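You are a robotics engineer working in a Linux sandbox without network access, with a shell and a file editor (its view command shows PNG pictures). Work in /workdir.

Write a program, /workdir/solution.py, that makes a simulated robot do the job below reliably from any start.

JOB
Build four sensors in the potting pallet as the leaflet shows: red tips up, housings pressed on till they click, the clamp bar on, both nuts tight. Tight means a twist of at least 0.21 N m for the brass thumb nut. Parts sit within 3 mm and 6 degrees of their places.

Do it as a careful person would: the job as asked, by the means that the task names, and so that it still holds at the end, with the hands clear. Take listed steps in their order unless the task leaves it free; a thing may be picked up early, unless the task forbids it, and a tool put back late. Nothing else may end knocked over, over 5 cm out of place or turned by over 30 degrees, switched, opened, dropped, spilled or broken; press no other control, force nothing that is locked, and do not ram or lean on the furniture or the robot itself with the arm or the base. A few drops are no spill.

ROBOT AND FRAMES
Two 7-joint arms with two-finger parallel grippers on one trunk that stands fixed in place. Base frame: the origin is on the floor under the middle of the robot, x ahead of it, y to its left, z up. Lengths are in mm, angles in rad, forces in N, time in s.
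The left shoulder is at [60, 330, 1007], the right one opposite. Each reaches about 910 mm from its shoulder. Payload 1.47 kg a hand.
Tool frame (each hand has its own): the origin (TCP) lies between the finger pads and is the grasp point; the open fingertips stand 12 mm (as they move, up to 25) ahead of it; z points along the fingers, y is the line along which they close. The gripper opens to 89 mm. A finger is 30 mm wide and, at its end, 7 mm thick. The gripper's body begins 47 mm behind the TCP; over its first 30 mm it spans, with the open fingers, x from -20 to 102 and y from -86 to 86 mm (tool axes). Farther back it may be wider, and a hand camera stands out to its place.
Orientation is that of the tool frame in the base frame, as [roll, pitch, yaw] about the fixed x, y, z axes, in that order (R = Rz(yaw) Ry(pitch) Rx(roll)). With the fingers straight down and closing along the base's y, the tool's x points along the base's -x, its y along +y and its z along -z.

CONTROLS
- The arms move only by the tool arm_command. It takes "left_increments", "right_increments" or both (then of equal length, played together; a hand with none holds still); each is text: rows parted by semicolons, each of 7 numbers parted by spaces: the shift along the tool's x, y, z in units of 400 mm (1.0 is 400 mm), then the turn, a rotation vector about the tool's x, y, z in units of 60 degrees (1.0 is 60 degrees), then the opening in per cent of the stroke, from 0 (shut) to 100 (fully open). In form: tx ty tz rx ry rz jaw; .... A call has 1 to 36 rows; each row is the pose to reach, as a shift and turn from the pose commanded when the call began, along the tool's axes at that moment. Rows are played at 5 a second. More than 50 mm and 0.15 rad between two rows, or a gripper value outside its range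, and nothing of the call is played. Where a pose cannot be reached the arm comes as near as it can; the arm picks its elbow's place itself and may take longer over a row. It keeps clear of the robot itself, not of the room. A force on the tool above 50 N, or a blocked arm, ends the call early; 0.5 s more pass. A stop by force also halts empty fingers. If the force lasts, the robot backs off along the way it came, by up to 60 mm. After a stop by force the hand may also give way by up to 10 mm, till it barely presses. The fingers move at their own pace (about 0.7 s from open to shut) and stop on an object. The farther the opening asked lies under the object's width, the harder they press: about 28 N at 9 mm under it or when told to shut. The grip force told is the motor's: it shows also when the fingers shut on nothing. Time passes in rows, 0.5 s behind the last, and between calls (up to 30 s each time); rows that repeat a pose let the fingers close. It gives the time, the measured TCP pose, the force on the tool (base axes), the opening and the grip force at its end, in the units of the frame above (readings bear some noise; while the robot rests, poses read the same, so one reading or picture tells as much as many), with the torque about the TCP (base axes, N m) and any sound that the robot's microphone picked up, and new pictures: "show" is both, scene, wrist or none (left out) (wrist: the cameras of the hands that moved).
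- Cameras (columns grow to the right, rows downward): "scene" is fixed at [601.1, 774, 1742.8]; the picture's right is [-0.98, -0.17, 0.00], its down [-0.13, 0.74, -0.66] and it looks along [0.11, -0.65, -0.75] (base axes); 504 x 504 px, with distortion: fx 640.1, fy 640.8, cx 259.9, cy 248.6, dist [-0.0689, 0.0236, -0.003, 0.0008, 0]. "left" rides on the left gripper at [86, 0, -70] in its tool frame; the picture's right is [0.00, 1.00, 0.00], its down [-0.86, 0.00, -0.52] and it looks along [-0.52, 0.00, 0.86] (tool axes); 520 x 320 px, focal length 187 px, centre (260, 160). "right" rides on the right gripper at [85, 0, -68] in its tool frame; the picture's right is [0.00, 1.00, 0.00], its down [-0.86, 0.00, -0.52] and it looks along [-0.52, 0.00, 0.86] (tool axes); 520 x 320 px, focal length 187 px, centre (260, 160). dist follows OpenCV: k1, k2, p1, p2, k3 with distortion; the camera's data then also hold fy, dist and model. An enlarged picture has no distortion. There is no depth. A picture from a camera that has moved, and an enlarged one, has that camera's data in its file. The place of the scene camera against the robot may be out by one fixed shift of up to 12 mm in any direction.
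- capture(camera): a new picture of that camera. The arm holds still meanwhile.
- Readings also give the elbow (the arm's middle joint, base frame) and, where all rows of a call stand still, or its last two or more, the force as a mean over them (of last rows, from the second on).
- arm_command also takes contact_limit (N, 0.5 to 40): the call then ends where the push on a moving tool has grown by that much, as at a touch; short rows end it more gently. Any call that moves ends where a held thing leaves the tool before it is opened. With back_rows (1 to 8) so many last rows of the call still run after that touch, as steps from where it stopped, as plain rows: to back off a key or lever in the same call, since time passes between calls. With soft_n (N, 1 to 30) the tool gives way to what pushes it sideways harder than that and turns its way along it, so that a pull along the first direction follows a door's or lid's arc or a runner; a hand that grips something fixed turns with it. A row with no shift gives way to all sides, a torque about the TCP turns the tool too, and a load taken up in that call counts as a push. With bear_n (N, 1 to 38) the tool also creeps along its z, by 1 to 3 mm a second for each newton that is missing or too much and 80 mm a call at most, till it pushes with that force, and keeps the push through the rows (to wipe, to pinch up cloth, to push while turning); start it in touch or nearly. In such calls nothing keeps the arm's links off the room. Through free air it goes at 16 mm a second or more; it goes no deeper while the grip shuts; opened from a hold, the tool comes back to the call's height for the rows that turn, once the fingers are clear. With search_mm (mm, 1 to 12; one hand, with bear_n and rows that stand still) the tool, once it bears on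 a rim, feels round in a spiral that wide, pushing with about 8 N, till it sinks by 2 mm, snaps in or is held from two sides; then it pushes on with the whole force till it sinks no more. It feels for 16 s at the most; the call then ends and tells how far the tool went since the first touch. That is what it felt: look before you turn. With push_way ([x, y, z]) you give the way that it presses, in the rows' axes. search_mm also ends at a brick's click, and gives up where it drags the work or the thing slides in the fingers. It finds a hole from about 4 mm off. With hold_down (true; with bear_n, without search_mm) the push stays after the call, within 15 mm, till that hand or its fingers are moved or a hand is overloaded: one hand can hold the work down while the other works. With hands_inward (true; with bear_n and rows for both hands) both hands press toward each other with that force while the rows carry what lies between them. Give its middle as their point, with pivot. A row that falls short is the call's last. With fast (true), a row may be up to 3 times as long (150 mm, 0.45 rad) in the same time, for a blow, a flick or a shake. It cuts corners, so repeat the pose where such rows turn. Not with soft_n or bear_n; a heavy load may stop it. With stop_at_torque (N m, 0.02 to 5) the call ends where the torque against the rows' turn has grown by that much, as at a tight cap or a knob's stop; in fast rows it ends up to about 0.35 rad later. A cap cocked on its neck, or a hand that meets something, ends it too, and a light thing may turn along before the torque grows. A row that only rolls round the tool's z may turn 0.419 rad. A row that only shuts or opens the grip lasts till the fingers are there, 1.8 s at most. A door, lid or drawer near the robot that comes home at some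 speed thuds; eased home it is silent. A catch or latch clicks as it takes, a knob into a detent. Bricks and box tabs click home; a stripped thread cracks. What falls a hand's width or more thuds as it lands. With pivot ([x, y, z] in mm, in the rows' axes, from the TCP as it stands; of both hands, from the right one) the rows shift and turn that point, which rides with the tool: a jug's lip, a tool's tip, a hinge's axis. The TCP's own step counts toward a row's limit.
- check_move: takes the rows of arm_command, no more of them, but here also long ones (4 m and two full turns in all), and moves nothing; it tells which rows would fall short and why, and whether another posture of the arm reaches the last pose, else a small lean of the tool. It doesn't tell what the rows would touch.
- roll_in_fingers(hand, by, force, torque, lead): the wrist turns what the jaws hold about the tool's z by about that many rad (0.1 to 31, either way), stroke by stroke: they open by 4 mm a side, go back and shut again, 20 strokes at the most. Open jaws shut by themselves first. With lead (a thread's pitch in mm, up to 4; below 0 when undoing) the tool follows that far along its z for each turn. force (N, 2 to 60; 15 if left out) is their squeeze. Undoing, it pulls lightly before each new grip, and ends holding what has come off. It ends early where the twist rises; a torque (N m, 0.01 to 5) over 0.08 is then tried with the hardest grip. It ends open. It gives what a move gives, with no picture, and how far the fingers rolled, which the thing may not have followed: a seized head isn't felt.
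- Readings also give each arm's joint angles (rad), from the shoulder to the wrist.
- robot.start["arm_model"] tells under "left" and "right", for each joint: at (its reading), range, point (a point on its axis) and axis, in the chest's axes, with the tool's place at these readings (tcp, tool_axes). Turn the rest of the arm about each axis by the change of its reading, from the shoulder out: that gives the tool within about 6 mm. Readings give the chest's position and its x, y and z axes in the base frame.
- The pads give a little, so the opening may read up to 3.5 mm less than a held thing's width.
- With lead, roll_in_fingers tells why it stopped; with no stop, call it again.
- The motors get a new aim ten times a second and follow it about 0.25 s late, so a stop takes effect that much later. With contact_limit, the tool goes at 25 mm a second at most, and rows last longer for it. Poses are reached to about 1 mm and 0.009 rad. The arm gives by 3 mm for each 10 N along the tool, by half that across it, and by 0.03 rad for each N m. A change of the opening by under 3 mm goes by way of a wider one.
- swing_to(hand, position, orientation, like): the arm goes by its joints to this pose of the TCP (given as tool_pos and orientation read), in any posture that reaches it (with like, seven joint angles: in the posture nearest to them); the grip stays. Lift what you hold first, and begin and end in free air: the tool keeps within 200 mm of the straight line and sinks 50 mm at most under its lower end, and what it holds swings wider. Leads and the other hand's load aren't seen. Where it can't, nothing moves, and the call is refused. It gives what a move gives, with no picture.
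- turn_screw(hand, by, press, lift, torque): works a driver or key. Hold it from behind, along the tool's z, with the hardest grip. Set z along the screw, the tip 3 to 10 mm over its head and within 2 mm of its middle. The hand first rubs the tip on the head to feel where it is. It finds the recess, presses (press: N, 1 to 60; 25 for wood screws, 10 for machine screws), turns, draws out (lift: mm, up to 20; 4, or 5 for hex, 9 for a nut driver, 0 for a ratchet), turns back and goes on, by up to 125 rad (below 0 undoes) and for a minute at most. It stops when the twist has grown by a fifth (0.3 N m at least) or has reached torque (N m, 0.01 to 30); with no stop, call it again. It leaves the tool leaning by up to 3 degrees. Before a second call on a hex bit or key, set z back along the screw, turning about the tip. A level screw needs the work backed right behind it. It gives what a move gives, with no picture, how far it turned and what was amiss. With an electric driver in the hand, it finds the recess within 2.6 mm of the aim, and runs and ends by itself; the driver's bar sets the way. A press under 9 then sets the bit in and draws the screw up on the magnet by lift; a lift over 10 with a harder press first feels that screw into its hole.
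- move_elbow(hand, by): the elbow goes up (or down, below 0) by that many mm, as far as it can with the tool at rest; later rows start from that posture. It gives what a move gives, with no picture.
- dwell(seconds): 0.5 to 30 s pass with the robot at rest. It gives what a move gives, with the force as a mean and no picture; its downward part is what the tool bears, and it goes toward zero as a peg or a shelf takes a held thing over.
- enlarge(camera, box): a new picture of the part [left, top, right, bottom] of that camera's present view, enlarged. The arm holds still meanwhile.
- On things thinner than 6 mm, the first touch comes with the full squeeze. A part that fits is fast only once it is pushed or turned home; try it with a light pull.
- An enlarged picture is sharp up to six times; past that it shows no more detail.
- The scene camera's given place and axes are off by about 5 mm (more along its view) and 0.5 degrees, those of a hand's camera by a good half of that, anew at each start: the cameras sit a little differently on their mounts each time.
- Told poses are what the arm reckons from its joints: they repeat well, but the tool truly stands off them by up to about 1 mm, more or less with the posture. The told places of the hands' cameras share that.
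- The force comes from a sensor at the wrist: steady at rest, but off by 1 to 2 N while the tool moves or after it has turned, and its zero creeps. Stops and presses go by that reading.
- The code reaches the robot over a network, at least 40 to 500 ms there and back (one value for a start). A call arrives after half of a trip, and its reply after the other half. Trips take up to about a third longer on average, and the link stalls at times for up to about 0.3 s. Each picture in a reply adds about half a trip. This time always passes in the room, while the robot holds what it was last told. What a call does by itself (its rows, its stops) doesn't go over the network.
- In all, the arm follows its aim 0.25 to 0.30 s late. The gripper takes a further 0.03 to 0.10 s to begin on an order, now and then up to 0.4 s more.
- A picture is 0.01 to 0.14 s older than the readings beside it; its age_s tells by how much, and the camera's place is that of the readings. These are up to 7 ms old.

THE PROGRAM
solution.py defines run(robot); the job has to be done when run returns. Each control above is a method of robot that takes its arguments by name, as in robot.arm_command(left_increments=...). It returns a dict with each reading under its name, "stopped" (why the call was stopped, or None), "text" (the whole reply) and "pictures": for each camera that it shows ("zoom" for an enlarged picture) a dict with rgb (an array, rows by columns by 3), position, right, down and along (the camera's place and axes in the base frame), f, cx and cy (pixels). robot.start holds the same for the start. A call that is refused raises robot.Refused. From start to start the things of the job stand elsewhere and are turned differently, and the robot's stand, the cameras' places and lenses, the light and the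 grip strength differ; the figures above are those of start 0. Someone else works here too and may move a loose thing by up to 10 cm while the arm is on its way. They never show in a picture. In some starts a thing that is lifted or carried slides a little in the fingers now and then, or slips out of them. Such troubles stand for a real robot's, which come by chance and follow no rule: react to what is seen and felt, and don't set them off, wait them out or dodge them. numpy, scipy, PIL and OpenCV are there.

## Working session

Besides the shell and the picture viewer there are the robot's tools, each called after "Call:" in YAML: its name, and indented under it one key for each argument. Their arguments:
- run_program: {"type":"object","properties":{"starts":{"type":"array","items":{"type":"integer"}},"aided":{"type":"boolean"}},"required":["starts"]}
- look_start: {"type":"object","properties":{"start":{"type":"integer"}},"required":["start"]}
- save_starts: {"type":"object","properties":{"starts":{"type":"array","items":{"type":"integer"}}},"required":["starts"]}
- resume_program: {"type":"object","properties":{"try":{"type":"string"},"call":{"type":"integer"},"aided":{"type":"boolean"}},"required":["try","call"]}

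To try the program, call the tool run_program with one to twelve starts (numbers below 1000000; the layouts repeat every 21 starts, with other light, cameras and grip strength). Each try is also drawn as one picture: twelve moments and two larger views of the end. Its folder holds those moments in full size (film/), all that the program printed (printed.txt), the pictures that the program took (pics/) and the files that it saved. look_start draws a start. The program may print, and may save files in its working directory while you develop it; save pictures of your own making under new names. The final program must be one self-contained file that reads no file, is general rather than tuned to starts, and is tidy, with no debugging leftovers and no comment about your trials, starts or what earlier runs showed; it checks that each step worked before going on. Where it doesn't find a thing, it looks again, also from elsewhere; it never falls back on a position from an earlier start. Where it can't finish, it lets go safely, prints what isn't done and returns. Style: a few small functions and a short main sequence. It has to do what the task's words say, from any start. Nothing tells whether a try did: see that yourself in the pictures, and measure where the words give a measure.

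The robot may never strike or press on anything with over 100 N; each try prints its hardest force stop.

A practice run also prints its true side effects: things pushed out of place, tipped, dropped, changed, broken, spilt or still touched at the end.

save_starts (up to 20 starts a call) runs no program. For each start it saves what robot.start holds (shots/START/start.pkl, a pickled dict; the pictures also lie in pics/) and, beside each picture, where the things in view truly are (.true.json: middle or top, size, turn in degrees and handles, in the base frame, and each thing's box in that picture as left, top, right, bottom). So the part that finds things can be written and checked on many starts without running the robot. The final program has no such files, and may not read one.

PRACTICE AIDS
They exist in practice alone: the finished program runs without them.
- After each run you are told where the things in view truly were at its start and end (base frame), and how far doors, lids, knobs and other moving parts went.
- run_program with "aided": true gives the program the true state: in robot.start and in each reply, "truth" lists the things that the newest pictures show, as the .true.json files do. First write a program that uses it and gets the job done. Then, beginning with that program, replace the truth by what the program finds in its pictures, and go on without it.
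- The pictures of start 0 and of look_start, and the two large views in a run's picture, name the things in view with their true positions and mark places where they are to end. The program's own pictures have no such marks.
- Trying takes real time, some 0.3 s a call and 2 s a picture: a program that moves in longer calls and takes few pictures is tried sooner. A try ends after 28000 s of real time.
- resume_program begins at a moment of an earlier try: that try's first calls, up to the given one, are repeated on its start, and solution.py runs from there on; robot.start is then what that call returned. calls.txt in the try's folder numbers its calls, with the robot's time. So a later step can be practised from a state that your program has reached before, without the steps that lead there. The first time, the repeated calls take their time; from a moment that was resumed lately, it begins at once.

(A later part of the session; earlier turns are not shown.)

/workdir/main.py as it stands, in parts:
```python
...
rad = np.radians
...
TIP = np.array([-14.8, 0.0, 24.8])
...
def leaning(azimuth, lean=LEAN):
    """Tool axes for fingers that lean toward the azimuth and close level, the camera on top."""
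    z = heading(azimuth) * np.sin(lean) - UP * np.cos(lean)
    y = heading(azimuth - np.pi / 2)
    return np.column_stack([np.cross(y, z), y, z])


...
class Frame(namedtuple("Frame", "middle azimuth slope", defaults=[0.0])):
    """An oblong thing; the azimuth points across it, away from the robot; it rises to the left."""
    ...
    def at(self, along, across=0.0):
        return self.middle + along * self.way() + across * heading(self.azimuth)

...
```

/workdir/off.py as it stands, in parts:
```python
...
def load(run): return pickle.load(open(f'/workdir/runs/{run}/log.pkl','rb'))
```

```bash
cd /workdir && python3 - <<'E'
import pickle,numpy as np
from main import *
np.set_printoptions(precision=2,suppress=True,linewidth=220)
C=pickle.load(open('runs/038_start25/calls.pkl','rb'))
stud=Frame(np.array([754.2,6.8,817]),rad(6.15)).at(-108)
print(stud)
for c in C:
    if 579<=c['n']<=586 or 659<=c['n']<=665 or 684<=c['n']<=699 or 731<=c['n']<=738:
        h='right';ax=Rotation.from_euler('xyz',c[h+'_orientation']).as_matrix();tcp=np.array(c[h+'_tool_pos']);F=np.array(c[h+'_ft_force']);T=np.array(c[h+'_wrist_torque'])
        loc=leaning(np.arctan2(ax[1,2],ax[0,2]),0).T@(tcp+ax@TIP-stud)
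        print(c['n'],c['by'][1][:8].ljust(8),f"az{np.degrees(np.arctan2(ax[1,2],ax[0,2])):5.0f} lean{np.degrees(np.arccos(-ax[2,2])):3.0f}",loc,'F',F,'T',T,'o',c[h+'_opening'],np.array(c[h+'_joint angles']))
E
sed -n '/STEP fitting nut 2/,/STEP tightening nut 1/p' runs/034_start34/log.txt | cut -c1-200; sed -n '/STEP tightening nut 2/,$p' runs/034_start34/log.txt | grep -v ">>" | cut -c1-110
```

```text
[ 765.77 -100.58  817.  ]
580 reach_nu az   78 lean 20 [-13.05  -0.82 -37.42] F [ 0.1  0.1 -0.1] T [0.   0.04 0.01] o 38.4 [-0.06  1.06  0.63  0.86 -0.25  1.16 -1.05]
581 reach_nu az   78 lean 20 [-13.56  -0.8    0.68] F [0.1 0.1 0.1] T [-0.03  0.02  0.01] o 38.4 [-0.07  1.1   0.62  0.92 -0.25  1.07 -1.06]
582 run_down az  -42 lean 20 [-14.8    1.49  -0.23] F [-5.2 -0.5  1. ] T [-0.03  0.03  0.  ] o 27.5 [ 0.47  1.02 -0.12  0.92 -0.24  1.08  1.25]
583 run_down az   78 lean 20 [-13.34  -0.07   0.14] F [0.1 0.4 0.1] T [-0.06  0.01  0.  ] o 37.8 [-0.06  1.1   0.61  0.9  -0.25  1.09 -1.05]
584 run_down az   12 lean 19 [-15.17   0.17  -0.38] F [-2.8 -1.1 -0.3] T [0.04 0.01 0.  ] o 27.2 [ 0.2   0.82  0.17  1.32 -0.25  0.68  0.24]
585 run_down az   78 lean 20 [-14.36  -0.53  -0.45] F [ 0.1  0.  -0.1] T [0.   0.01 0.  ] o 38.1 [-0.06  1.09  0.59  0.92 -0.23  1.07 -1.07]
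586 run_down az   78 lean 20 [-13.27  -0.44   0.79] F [ 0.  -0.1  0. ] T [0.01 0.01 0.  ] o 38.1 [-0.06  1.09  0.59  0.91 -0.22  1.08 -1.07]
659 reach_nu az   78 lean 20 [-12.89   0.36 -37.82] F [ 0.1 -0.2  0. ] T [0.03 0.01 0.  ] o 37.8 [-0.12  1.13  0.82  0.83 -0.44  1.2  -0.98]
660 reach_nu az   78 lean 20 [-13.16   0.44   0.17] F [0.  0.1 0. ] T [-0.01  0.01  0.  ] o 37.8 [-0.13  1.16  0.81  0.89 -0.45  1.11 -0.99]
661 run_down az   16 lean 19 [-14.56  -0.37   0.01] F [-1.2  0.2  0.4] T [-0.01  0.04  0.  ] o 27.5 [ 0.01  0.87  0.45  1.3  -0.51  0.73  0.3 ]
662 run_down az   78 lean 20 [-14.36  -0.05   0.74] F [-0.1  0.1  0. ] T [-0.02 -0.03 -0.01] o 37.8 [-0.13  1.15  0.79  0.9  -0.45  1.11 -0.99]
663 run_down az   78 lean 20 [-13.29   0.37   0.18] F [-0.1  0.2  0.2] T [-0.04 -0.02 -0.01] o 37.8 [-0.13  1.16  0.8   0.89 -0.44  1.12 -0.99]
664 wring    az   58 lean 20 [-12.6    0.99   0.59] F [ 0.1  0.  -0.2] T [0. 0. 0.] o 37.8 [-0.18  1.04  0.74  1.15 -0.48  0.89 -0.58]
665 wring    az   59 lean 20 [-11.92  -0.85   0.39] F [-2.3  1.4  0.5] T [0.01 0.03 0.02] o 27.5 [-0.18  1.04  0.75  1.15 -0.47  0.89 -0.58]
684 wring    az   29 lean 20 [-12.43  -0.28   0.39] F [-1.6  2.9 -0.4] T [-0.01  0.    0.05] o 27.2 [-0.07  0.9   0.55  1.3  -0.5   0.72  0.02]
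685 wring    az   28 lean 20 [-12.42  -0.52   0.38] F [-1.6  2.3 -0.2] T [0.02 0.01 0.05] o 27.2 [-0.07  0.9   0.54  1.3  -0.49  0.72  0.05]
686 wring    az   27 lean 20 [-12.32  -0.48   0.39] F [-1.2  2.4 -0.4] T [-0.04  0.01  0.06] o 27.2 [-0.06  0.89  0.53  1.3  -0.49  0.71  0.08]
687 wring    az   26 lean 20 [-12.37  -0.44   0.39] F [-1.1  2.8 -0.4] T [0.01 0.04 0.09] o 27.2 [-0.05  0.89  0.52  1.31 -0.49  0.71  0.11]
688 wring    az   24 lean 20 [-12.45  -0.55   0.48] F [-1.2  2.7 -0.3] T [0.   0.03 0.08] o 27.2 [-0.04  0.89  0.5   1.31 -0.5   0.71  0.14]
689 wring    az   23 lean 20 [-12.47  -0.65   0.48] F [1.4 1.8 0.1] T [-0.09  0.28  0.19] o 27.2 [-0.03  0.88  0.49  1.31 -0.5   0.71  0.17]
690 wring    az   22 lean 20 [-12.56  -0.67   0.35] F [1.7 1.5 0.3] T [-0.14  0.23  0.18] o 27.2 [-0.02  0.88  0.48  1.3  -0.49  0.72  0.2 ]
691 wring    az   21 lean 20 [-12.58  -0.17   0.3 ] F [ 0.3  0.  -0.2] T [-0.01  0.   -0.01] o 38.1 [-0.02  0.87  0.48  1.32 -0.5   0.7   0.21]
692 rise     az   21 lean 20 [-13.    -0.03 -58.2 ] F [ 0.5  0.2 -0.5] T [-0.03  0.   -0.01] o 38.1 [-0.03  0.8   0.51  1.27 -0.45  0.81  0.18]
693 track_pa az   25 lean 45 [-78.21 -83.17 -57.54] F [ 0.  -0.4 -0.2] T [ 0.05 -0.07  0.03] o 38.1 [ 0.38  0.41 -0.09  2.05 -0.85 -0.16  0.77]
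695 reach_nu az   78 lean 20 [-12.28   0.66 -38.21] F [0.  0.1 0.2] T [-0.03 -0.01  0.  ] o 38.1 [-0.16  1.19  0.98  0.82 -0.61  1.23 -0.94]
696 reach_nu az   78 lean 20 [-12.54   1.03   0.38] F [ 0.1 -0.1  0.1] T [0.01 0.03 0.01] o 38.1 [-0.18  1.22  0.96  0.88 -0.62  1.15 -0.93]
697 run_down az   20 lean 20 [-12.42  -0.5    0.06] F [ 0.4  1.5 -0.5] T [-0.1  -0.02 -0.01] o 27.2 [-0.12  0.94  0.65  1.29 -0.7   0.78  0.33]
698 run_down az   78 lean 20 [-12.58   0.23   0.08] F [ 0.  -0.4  0.2] T [ 0.05 -0.01  0.  ] o 38.1 [-0.17  1.21  0.94  0.87 -0.59  1.15 -0.94]
699 run_down az   78 lean 20 [-12.66   0.36  -0.02] F [0.1 0.1 0.1] T [-0.01  0.   -0.01] o 38.1 [-0.17  1.21  0.94  0.87 -0.59  1.15 -0.94]
731 reach_nu az   78 lean 20 [-12.42   0.1  -38.62] F [-0.4 -0.3  0.3] T [ 0.01 -0.07 -0.02] o 38.1 [-0.17  1.2   1.02  0.82 -0.65  1.24 -0.92]
732 reach_nu az   78 lean 20 [-12.82   0.17   0.08] F [ 0.1 -0.2  0.1] T [0.02 0.01 0.  ] o 38.1 [-0.19  1.23  1.    0.88 -0.66  1.16 -0.91]
733 run_down az  -42 lean 20 [-13.21   0.01  -0.15] F [-3.6 -0.7 -0.5] T [0.01 0.02 0.03] o 27.2 [ 0.23  1.06  0.39  0.88 -0.72  1.18  1.41]
734 run_down az   78 lean 20 [-12.58   0.04   0.19] F [-0.1 -0.1  0. ] T [ 0.02 -0.03 -0.01] o 38.1 [-0.2   1.24  1.02  0.88 -0.68  1.16 -0.91]
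735 run_down az   15 lean 20 [-13.55  -0.55   0.03] F [-0.2 -1.4 -0.6] T [ 0.03  0.   -0.02] o 27.2 [-0.12  0.94  0.67  1.28 -0.75  0.8   0.46]
736 run_down az   79 lean 20 [-13.68   0.03   0.33] F [-0.2 -0.1  0.1] T [ 0.01 -0.02  0.01] o 38.4 [-0.17  1.23  0.97  0.86 -0.63  1.17 -0.93]
737 run_down az   77 lean 20 [-12.98   0.72   0.05] F [-0.1 -0.1  0.1] T [ 0.01 -0.01  0.01] o 38.4 [-0.18  1.22  0.97  0.88 -0.63  1.15 -0.93]
738 wring    az   58 lean 20 [-12.92   0.04  -0.15] F [ 0.2 -0.2 -0.2] T [0.04 0.01 0.02] o 38.4 [-0.26  1.12  0.94  1.12 -0.7   0.96 -0.48]
[560 t1092 v95] STEP fitting nut 2
[565 t1100 v96] examine nut [580.39  15.25 754.  ] [0. 0. 1.] -> 0.75 [580.59  15.65 754.  ] [0. 0. 1.] standing 0.75
[567 t1108 v96] hub [-0.03  0.31  0.31] [-0.1  0.   0.8]
[572 t1118 v97] pick nut brass 0.80 [580.93  15.79 754.  ] [0.34 0.14 0.  ] 0.00
[575 t1126 v97] gripped 28.10 [581.18  16.26 742.42] [-0.2 -0.5  0. ] 25.60
[579 t1132 v98] pallet 4 [750.69  13.28 760.  ] 6.27 0.12
[582 t1136 v99] in hand nut 0.61 [-0.52  0.1   0.  ] 28.10
[584 t1141 v99] lowered 3.90 [-0.7 -0.1 -1. ] False
[584 t1141 v99] JAM 3.90
[587 t1149 v99] lowered 0.11 [-0.9  0.  -0.7] False
[593 t1157 v100] seen nut 0.60 [-0.32 -0.04 -0.  ]
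[596 t1161 v101] pallet 4 [750.68  12.11 760.  ] 6.27 0.13
[599 t1172 v101] stroke True 27.70 [-0.9   1.04  0.18] [-3.3  0.6  0. ] 0.04
[601 t1181 v101] stroke True 27.70 [-0.57  0.75  0.36] [-2.8  0.  -0.2] 0.01
[603 t1190 v101] stroke True 27.70 [-1.26  1.97  0.29] [-2.5  2.  -0.3] 0.00
[605 t1197 v101]   >> arm_command stopped in row 11 (right hand): the torque grew by the amount asked; the commanded pose is now the measured one
[605 t1197 v101] stroke False 27.40 [0. 0. 0.] [-1.5  1.1  0.3] 0.03
[608 t1203 v101] STEP tightening nut 1
[629 t1239 v102] STEP tightening nut 2
[633 t1246 v103] pallet 4 [749.95  15.12 760.  ] 6.54 0.16
[636 t1256 v103] stroke False 26.60 [0. 0. 0.] [ 1.  -0.6 -0.3] -0.02
[665 t1296 v103] wring 0.01 [ 0.    0.    0.02  0.04  0.03  0.02  0.04  0.04  0.04  0.04  0.04  0.04  0.03  0.
[669 t1301 v104] pallet 4 [749.81  14.89 760.  ] 6.34 0.20
[672 t1311 v104] stroke True 27.70 [ 0.96 -2.99  0.21] [ 1.1 -3.2  0.5] 0.02
[674 t1320 v104] stroke True 27.70 [ 0.5  -3.06  0.34] [-1.6 -4.4  0.7] 0.05
[676 t1328 v104] stroke True 27.70 [ 0.61 -3.56  0.32] [ 1. -3.  0.] 0.03
[678 t1338 v104] stroke True 27.40 [-0.05 -3.32  0.05] [-0.9 -4.   0.2] 0.08
[680 t1346 v104] stroke False 27.40 [0. 0. 0.] [ 0.4  0.  -0.1] -0.07
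[709 t1386 v104] wring 0.01 [ 0.    0.   -0.01 -0.    0.02  0.01 -0.    0.02  0.03  0.01  0.01  0.02  0.    0.
[713 t1391 v105] pallet 4 [749.67  13.59 760.  ] 5.84 0.24
[716 t1402 v105] stroke True 27.40 [-0.32 -1.37  0.27] [ 1.  -2.2  0.3] -0.03
[718 t1411 v105] stroke True 27.40 [-0.2  -1.48  0.33] [-0.5 -2.6  0.5] -0.00
[720 t1420 v105] stroke True 27.40 [ 0.09 -1.62  0.37] [-0.8 -2.8  0. ] 0.04
[722 t1429 v105] stroke True 27.40 [-0.61 -0.99  0.36] [-2.1 -1.8  0.3] -0.01
[724 t1437 v105] stroke True 27.40 [-0.72 -1.29  0.26] [-0.3 -2.2  0. ] -0.02
[726 t1444 v105] stroke False 27.40 [0. 0. 0.] [ 0.4  0.3 -0.2] -0.03
[755 t1483 v105] wring -0.03 [0.   0.02 0.04 0.04 0.03 0.04 0.05 0.03 0.04 0.04 0.05 0.04 0.06 0.06 0.07 0.03 
[759 t1488 v106] pallet 4 [748.82  14.14 760.  ] 5.93 0.22
[762 t1498 v106] stroke True 27.70 [ 0.18 -2.09  0.33] [ 2.1 -2.9 -0.3] 0.06
[764 t1507 v106] stroke True 27.40 [-0.64 -1.5   0.25] [-0.5 -2.8  0.5] -0.00
[766 t1514 v106] stroke False 27.40 [0. 0. 0.] [-0.5 -0.1  0.3] -0.21
[785 t1540 v106] wring 0.00 [0.   0.2  0.19 0.14 0.18 0.1  0.09 0.12 0.09 0.06 0.08 0.15 0.23 0.25 0.25 0.39] 
```

View /workdir/runs/038_start25/film.png

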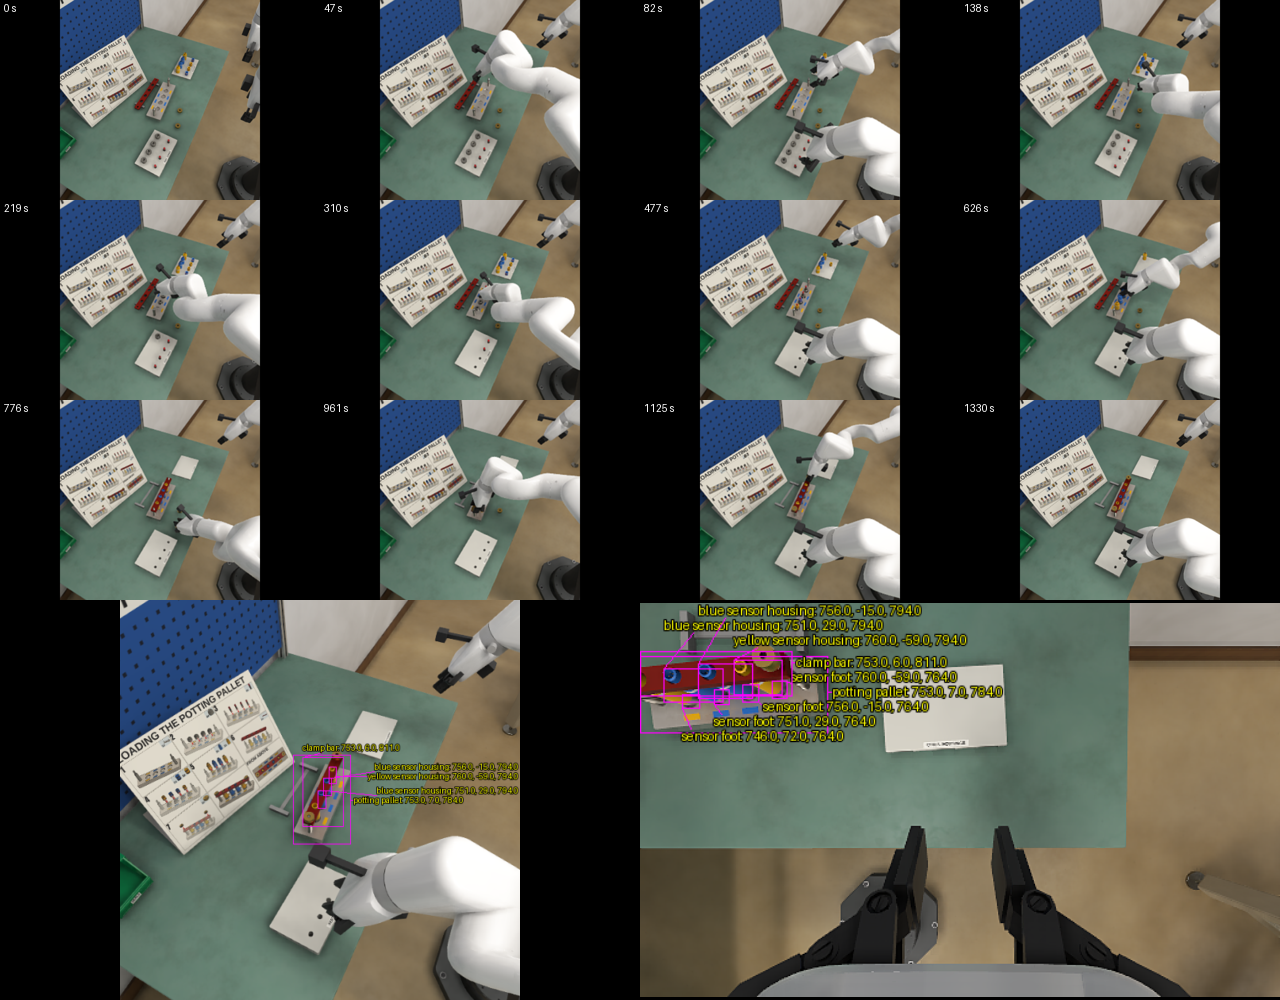

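```bash
cd /workdir && python3 - <<'E'
import pickle,numpy as np
from main import *
np.set_printoptions(precision=2,suppress=True,linewidth=220)
for run,rs in (('038_start25',((648,654),(720,726),(758,764))),('034_start34',((659,665),(703,709),(749,755)))):
  C=pickle.load(open(f'runs/{run}/calls.pkl','rb'))
  for a,b in rs:
    print()
    for c in C:
      if a<=c['n']<=b:
        h='right';ax=Rotation.from_euler('xyz',c[h+'_orientation']).as_matrix();tcp=np.array(c[h+'_tool_pos']);F=np.array(c[h+'_ft_force']);T=np.array(c[h+'_wrist_torque'])
        print(c['n'],f"az{np.degrees(np.arctan2(ax[1,2],ax[0,2])):5.1f} lean{np.degrees(np.arccos(-ax[2,2])):5.1f}",'Ftool',ax.T@F,'Ttool',ax.T@T,'o',c[h+'_opening'],np.array(c[h+'_joint angles']))
E
grep -c "stroke False" runs/03[48]*/log.txt; grep -h -B1 "stroke False" runs/0{21,23,34,38}*/log.txt | grep -v "^--" | paste - - | sed 's/.*stopped in row \([0-9]*\) (\(.\).*stroke False/\1 \2/' | awk '{print $1,$2,$NF}' | sort -n | tr '\n' ';'
```

```text
648 az 29.8 lean 20.2 Ftool [0.15 0.06 0.48] Ttool [ 0.03  0.02 -0.03] o 28.2 [ 0.1   0.84  0.29  1.32 -0.19  0.67 -0.13]
649 az 28.3 lean 20.2 Ftool [-0.02  0.18  0.42] Ttool [ 0.03  0.05 -0.02] o 28.2 [ 0.11  0.83  0.27  1.32 -0.2   0.67 -0.1 ]
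650 az 27.0 lean 20.2 Ftool [-0.1  -0.31  0.39] Ttool [ 0.04  0.05 -0.02] o 28.2 [ 0.12  0.83  0.26  1.33 -0.2   0.66 -0.07]
651 az 25.5 lean 20.2 Ftool [0.02 0.27 0.22] Ttool [ 0.03  0.03 -0.03] o 28.2 [ 0.13  0.83  0.25  1.33 -0.2   0.66 -0.04]
652 az 23.8 lean 20.2 Ftool [0.21 0.16 0.5 ] Ttool [ 0.08  0.02 -0.01] o 28.2 [ 0.14  0.82  0.24  1.33 -0.2   0.66 -0.  ]
653 az 22.4 lean 20.2 Ftool [0.25 0.06 0.52] Ttool [ 0.06  0.   -0.02] o 28.2 [ 0.15  0.82  0.22  1.33 -0.2   0.65  0.03]
654 az 20.9 lean 20.2 Ftool [0.01 0.45 0.11] Ttool [ 0.06  0.02 -0.05] o 28.2 [ 0.16  0.82  0.21  1.33 -0.2   0.65  0.05]

720 az 29.6 lean 19.9 Ftool [-0.35 -0.01  0.3 ] Ttool [ 0.03  0.11 -0.03] o 27.2 [-0.16  0.96  0.71  1.28 -0.67  0.78  0.11]
721 az 27.9 lean 19.9 Ftool [-0.03 -0.    0.09] Ttool [ 0.02  0.05 -0.  ] o 27.2 [-0.16  0.95  0.7   1.28 -0.67  0.78  0.14]
722 az 26.3 lean 19.9 Ftool [-0.16  0.49  0.05] Ttool [ 0.06  0.09 -0.02] o 27.2 [-0.15  0.95  0.69  1.29 -0.68  0.77  0.17]
723 az 25.5 lean 19.9 Ftool [-0.06 -0.09  0.3 ] Ttool [ 0.03  0.08 -0.03] o 27.2 [-0.14  0.94  0.68  1.29 -0.68  0.77  0.2 ]
724 az 23.8 lean 20.0 Ftool [ 0.03 -0.5   0.23] Ttool [-0.01  0.09 -0.04] o 27.2 [-0.13  0.94  0.67  1.29 -0.68  0.77  0.23]
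725 az 22.4 lean 20.0 Ftool [-0.38  0.2   0.18] Ttool [ 0.04  0.12 -0.02] o 27.2 [-0.12  0.93  0.65  1.29 -0.68  0.77  0.26]
726 az 20.9 lean 19.9 Ftool [0.07 0.07 0.35] Ttool [ 0.06  0.06 -0.04] o 27.2 [-0.12  0.93  0.64  1.29 -0.68  0.76  0.29]

758 az 29.6 lean 20.1 Ftool [ 0.25 -0.38  0.3 ] Ttool [-0.    0.04 -0.03] o 28.2 [-0.2   0.98  0.77  1.28 -0.73  0.8   0.13]
759 az 28.2 lean 20.1 Ftool [0.08 0.14 0.56] Ttool [ 0.03  0.05 -0.02] o 28.2 [-0.19  0.98  0.76  1.28 -0.74  0.79  0.16]
760 az 26.6 lean 20.1 Ftool [0.06 0.18 0.23] Ttool [ 0.01  0.04 -0.02] o 28.2 [-0.18  0.97  0.74  1.28 -0.74  0.79  0.19]
761 az 25.1 lean 20.1 Ftool [ 0.07 -0.32  0.56] Ttool [ 0.03  0.02 -0.02] o 28.2 [-0.17  0.96  0.73  1.29 -0.74  0.79  0.22]
762 az 23.6 lean 20.1 Ftool [ 0.05 -0.37  0.34] Ttool [ 0.01  0.01 -0.03] o 28.2 [-0.17  0.96  0.72  1.29 -0.74  0.78  0.26]
763 az 22.2 lean 20.1 Ftool [-0.05  0.04  0.41] Ttool [-0.    0.03 -0.02] o 28.2 [-0.16  0.95  0.71  1.29 -0.74  0.78  0.29]
764 az 20.5 lean 20.1 Ftool [-0.06 -0.32  0.19] Ttool [ 0.    0.04 -0.02] o 28.2 [-0.15  0.95  0.7   1.29 -0.74  0.78  0.32]

659 az 30.7 lean 19.8 Ftool [-1.41  3.08 -0.41] Ttool [0.11 0.05 0.03] o 27.7 [-0.05  0.9   0.53  1.3  -0.47  0.73  0.01]
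660 az 28.6 lean 19.9 Ftool [-0.52  2.8  -0.08] Ttool [-0.02 -0.    0.03] o 27.7 [-0.04  0.89  0.52  1.3  -0.47  0.72  0.04]
661 az 27.3 lean 19.9 Ftool [-0.87  3.56 -1.06] Ttool [0.16 0.01 0.04] o 27.7 [-0.03  0.89  0.51  1.31 -0.47  0.72  0.07]
662 az 25.9 lean 19.9 Ftool [-0.87  3.32 -1.06] Ttool [0.1  0.01 0.04] o 27.7 [-0.02  0.88  0.49  1.31 -0.47  0.71  0.1 ]
663 az 24.7 lean 19.9 Ftool [-0.87  3.   -0.96] Ttool [0.12 0.02 0.02] o 27.7 [-0.02  0.88  0.48  1.31 -0.47  0.71  0.13]
664 az 23.6 lean 19.9 Ftool [-0.3   3.22 -0.97] Ttool [ 0.11 -0.03  0.02] o 27.7 [-0.01  0.87  0.47  1.31 -0.47  0.71  0.16]
665 az 21.3 lean 20.1 Ftool [-0.27  3.55 -0.84] Ttool [ 0.16 -0.03  0.04] o 27.7 [ 0.01  0.87  0.46  1.32 -0.48  0.7   0.2 ]

703 az 31.2 lean 20.1 Ftool [2.05 2.66 0.63] Ttool [ 0.05 -0.03  0.02] o 27.7 [-0.15  0.95  0.69  1.29 -0.64  0.76  0.08]
704 az 30.0 lean 20.2 Ftool [1.79 2.05 0.43] Ttool [ 0.   -0.01  0.  ] o 27.7 [-0.14  0.94  0.68  1.3  -0.64  0.76  0.11]
705 az 28.2 lean 19.8 Ftool [1.88 2.14 0.46] Ttool [0.01 0.03 0.02] o 27.7 [-0.13  0.94  0.66  1.29 -0.64  0.76  0.14]
706 az 26.6 lean 19.9 Ftool [2.06 2.58 0.42] Ttool [ 0.02 -0.02 -0.  ] o 27.7 [-0.12  0.93  0.65  1.29 -0.64  0.76  0.18]
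707 az 25.1 lean 19.9 Ftool [2.52 1.93 0.48] Ttool [ 0.01 -0.06  0.  ] o 27.4 [-0.11  0.93  0.64  1.3  -0.64  0.76  0.21]
708 az 23.7 lean 20.0 Ftool [2.55 2.22 0.71] Ttool [ 0.04 -0.08 -0.01] o 27.4 [-0.1   0.92  0.63  1.3  -0.64  0.75  0.24]
709 az 21.6 lean 20.0 Ftool [2.87 1.89 0.62] Ttool [ 0.01 -0.09 -0.02] o 27.4 [-0.11  0.92  0.64  1.3  -0.67  0.76  0.29]

749 az 30.9 lean 19.9 Ftool [-0.39  0.11 -0.14] Ttool [ 0.02  0.05 -0.01] o 28.1 [-0.18  0.96  0.75  1.29 -0.71  0.79  0.12]
750 az 29.3 lean 19.9 Ftool [-0.07 -0.14  0.08] Ttool [ 0.06  0.02 -0.02] o 28.1 [-0.17  0.96  0.74  1.3  -0.71  0.78  0.15]
751 az 27.8 lean 19.9 Ftool [-0.34 -0.45  0.3 ] Ttool [-0.01  0.06 -0.  ] o 28.1 [-0.17  0.95  0.73  1.3  -0.71  0.78  0.18]
752 az 26.3 lean 19.9 Ftool [-0.13  0.05 -0.05] Ttool [ 0.02  0.03 -0.01] o 28.1 [-0.16  0.95  0.72  1.3  -0.71  0.78  0.21]
753 az 24.8 lean 19.9 Ftool [ 0.24 -0.23 -0.02] Ttool [-0.    0.01 -0.01] o 28.1 [-0.15  0.94  0.7   1.31 -0.71  0.78  0.24]
754 az 23.0 lean 19.9 Ftool [ 0.25 -0.55 -0.01] Ttool [-0.03 -0.01  0.  ] o 28.1 [-0.14  0.94  0.69  1.31 -0.72  0.77  0.28]
755 az 21.6 lean 19.9 Ftool [0.05 0.13 0.02] Ttool [0.09 0.01 0.01] o 28.1 [-0.13  0.93  0.68  1.31 -0.72  0.77  0.31]
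runs/034_start17/log.txt:4
runs/034_start18/log.txt:4
runs/034_start20/log.txt:0
runs/034_start33/log.txt:0
runs/034_start34/log.txt:7
runs/034_start35/log.txt:5
runs/038_start22/log.txt:0
runs/038_start23/log.txt:4
runs/038_start24/log.txt:4
runs/038_start25/log.txt:7
runs/038_start30/log.txt:4
runs/038_start41/log.txt:0
[627 t1068 -0.21;[671 t1319 -0.24;[741 t1540 -0.14;3 l -0.01;3 l -0.06;3 l -0.06;3 l -0.08;3 l 0.02;3 l 0.02;3 r -0.02;3 r -0.05;3 r -0.08;3 r -0.09;3 r -0.18;4 l -0.03;4 l -0.05;4 l -0.05;4 l -0.12;4 r -0.10;4 r -0.10;4 r -0.17;4 r -0.23;4 r 0.01;5 l -0.01;5 l 0.01;5 r -0.08;7 r -0.21;10 r -0.02;11 l -0.18;11 l -0.20;11 r -0.00;11 r -0.01;11 r -0.01;11 r -0.02;11 r -0.03;11 r -0.05;11 r -0.18;11 r 0.00;11 r 0.03;12 l -0.03;12 l -0.16;12 l -0.18;12 l -0.24;12 r -0.13;12 r -0.13;12 r -0.25;12 r 0.01;13 l -0.18;13 l -0.18;13 l -0.20;13 l -0.26;13 r -0.07;13 r -0.18;13 r -0.20;14 l -0.06;14 l -0.08;14 l -0.15;14 r -0.13;14 r -0.22;
```

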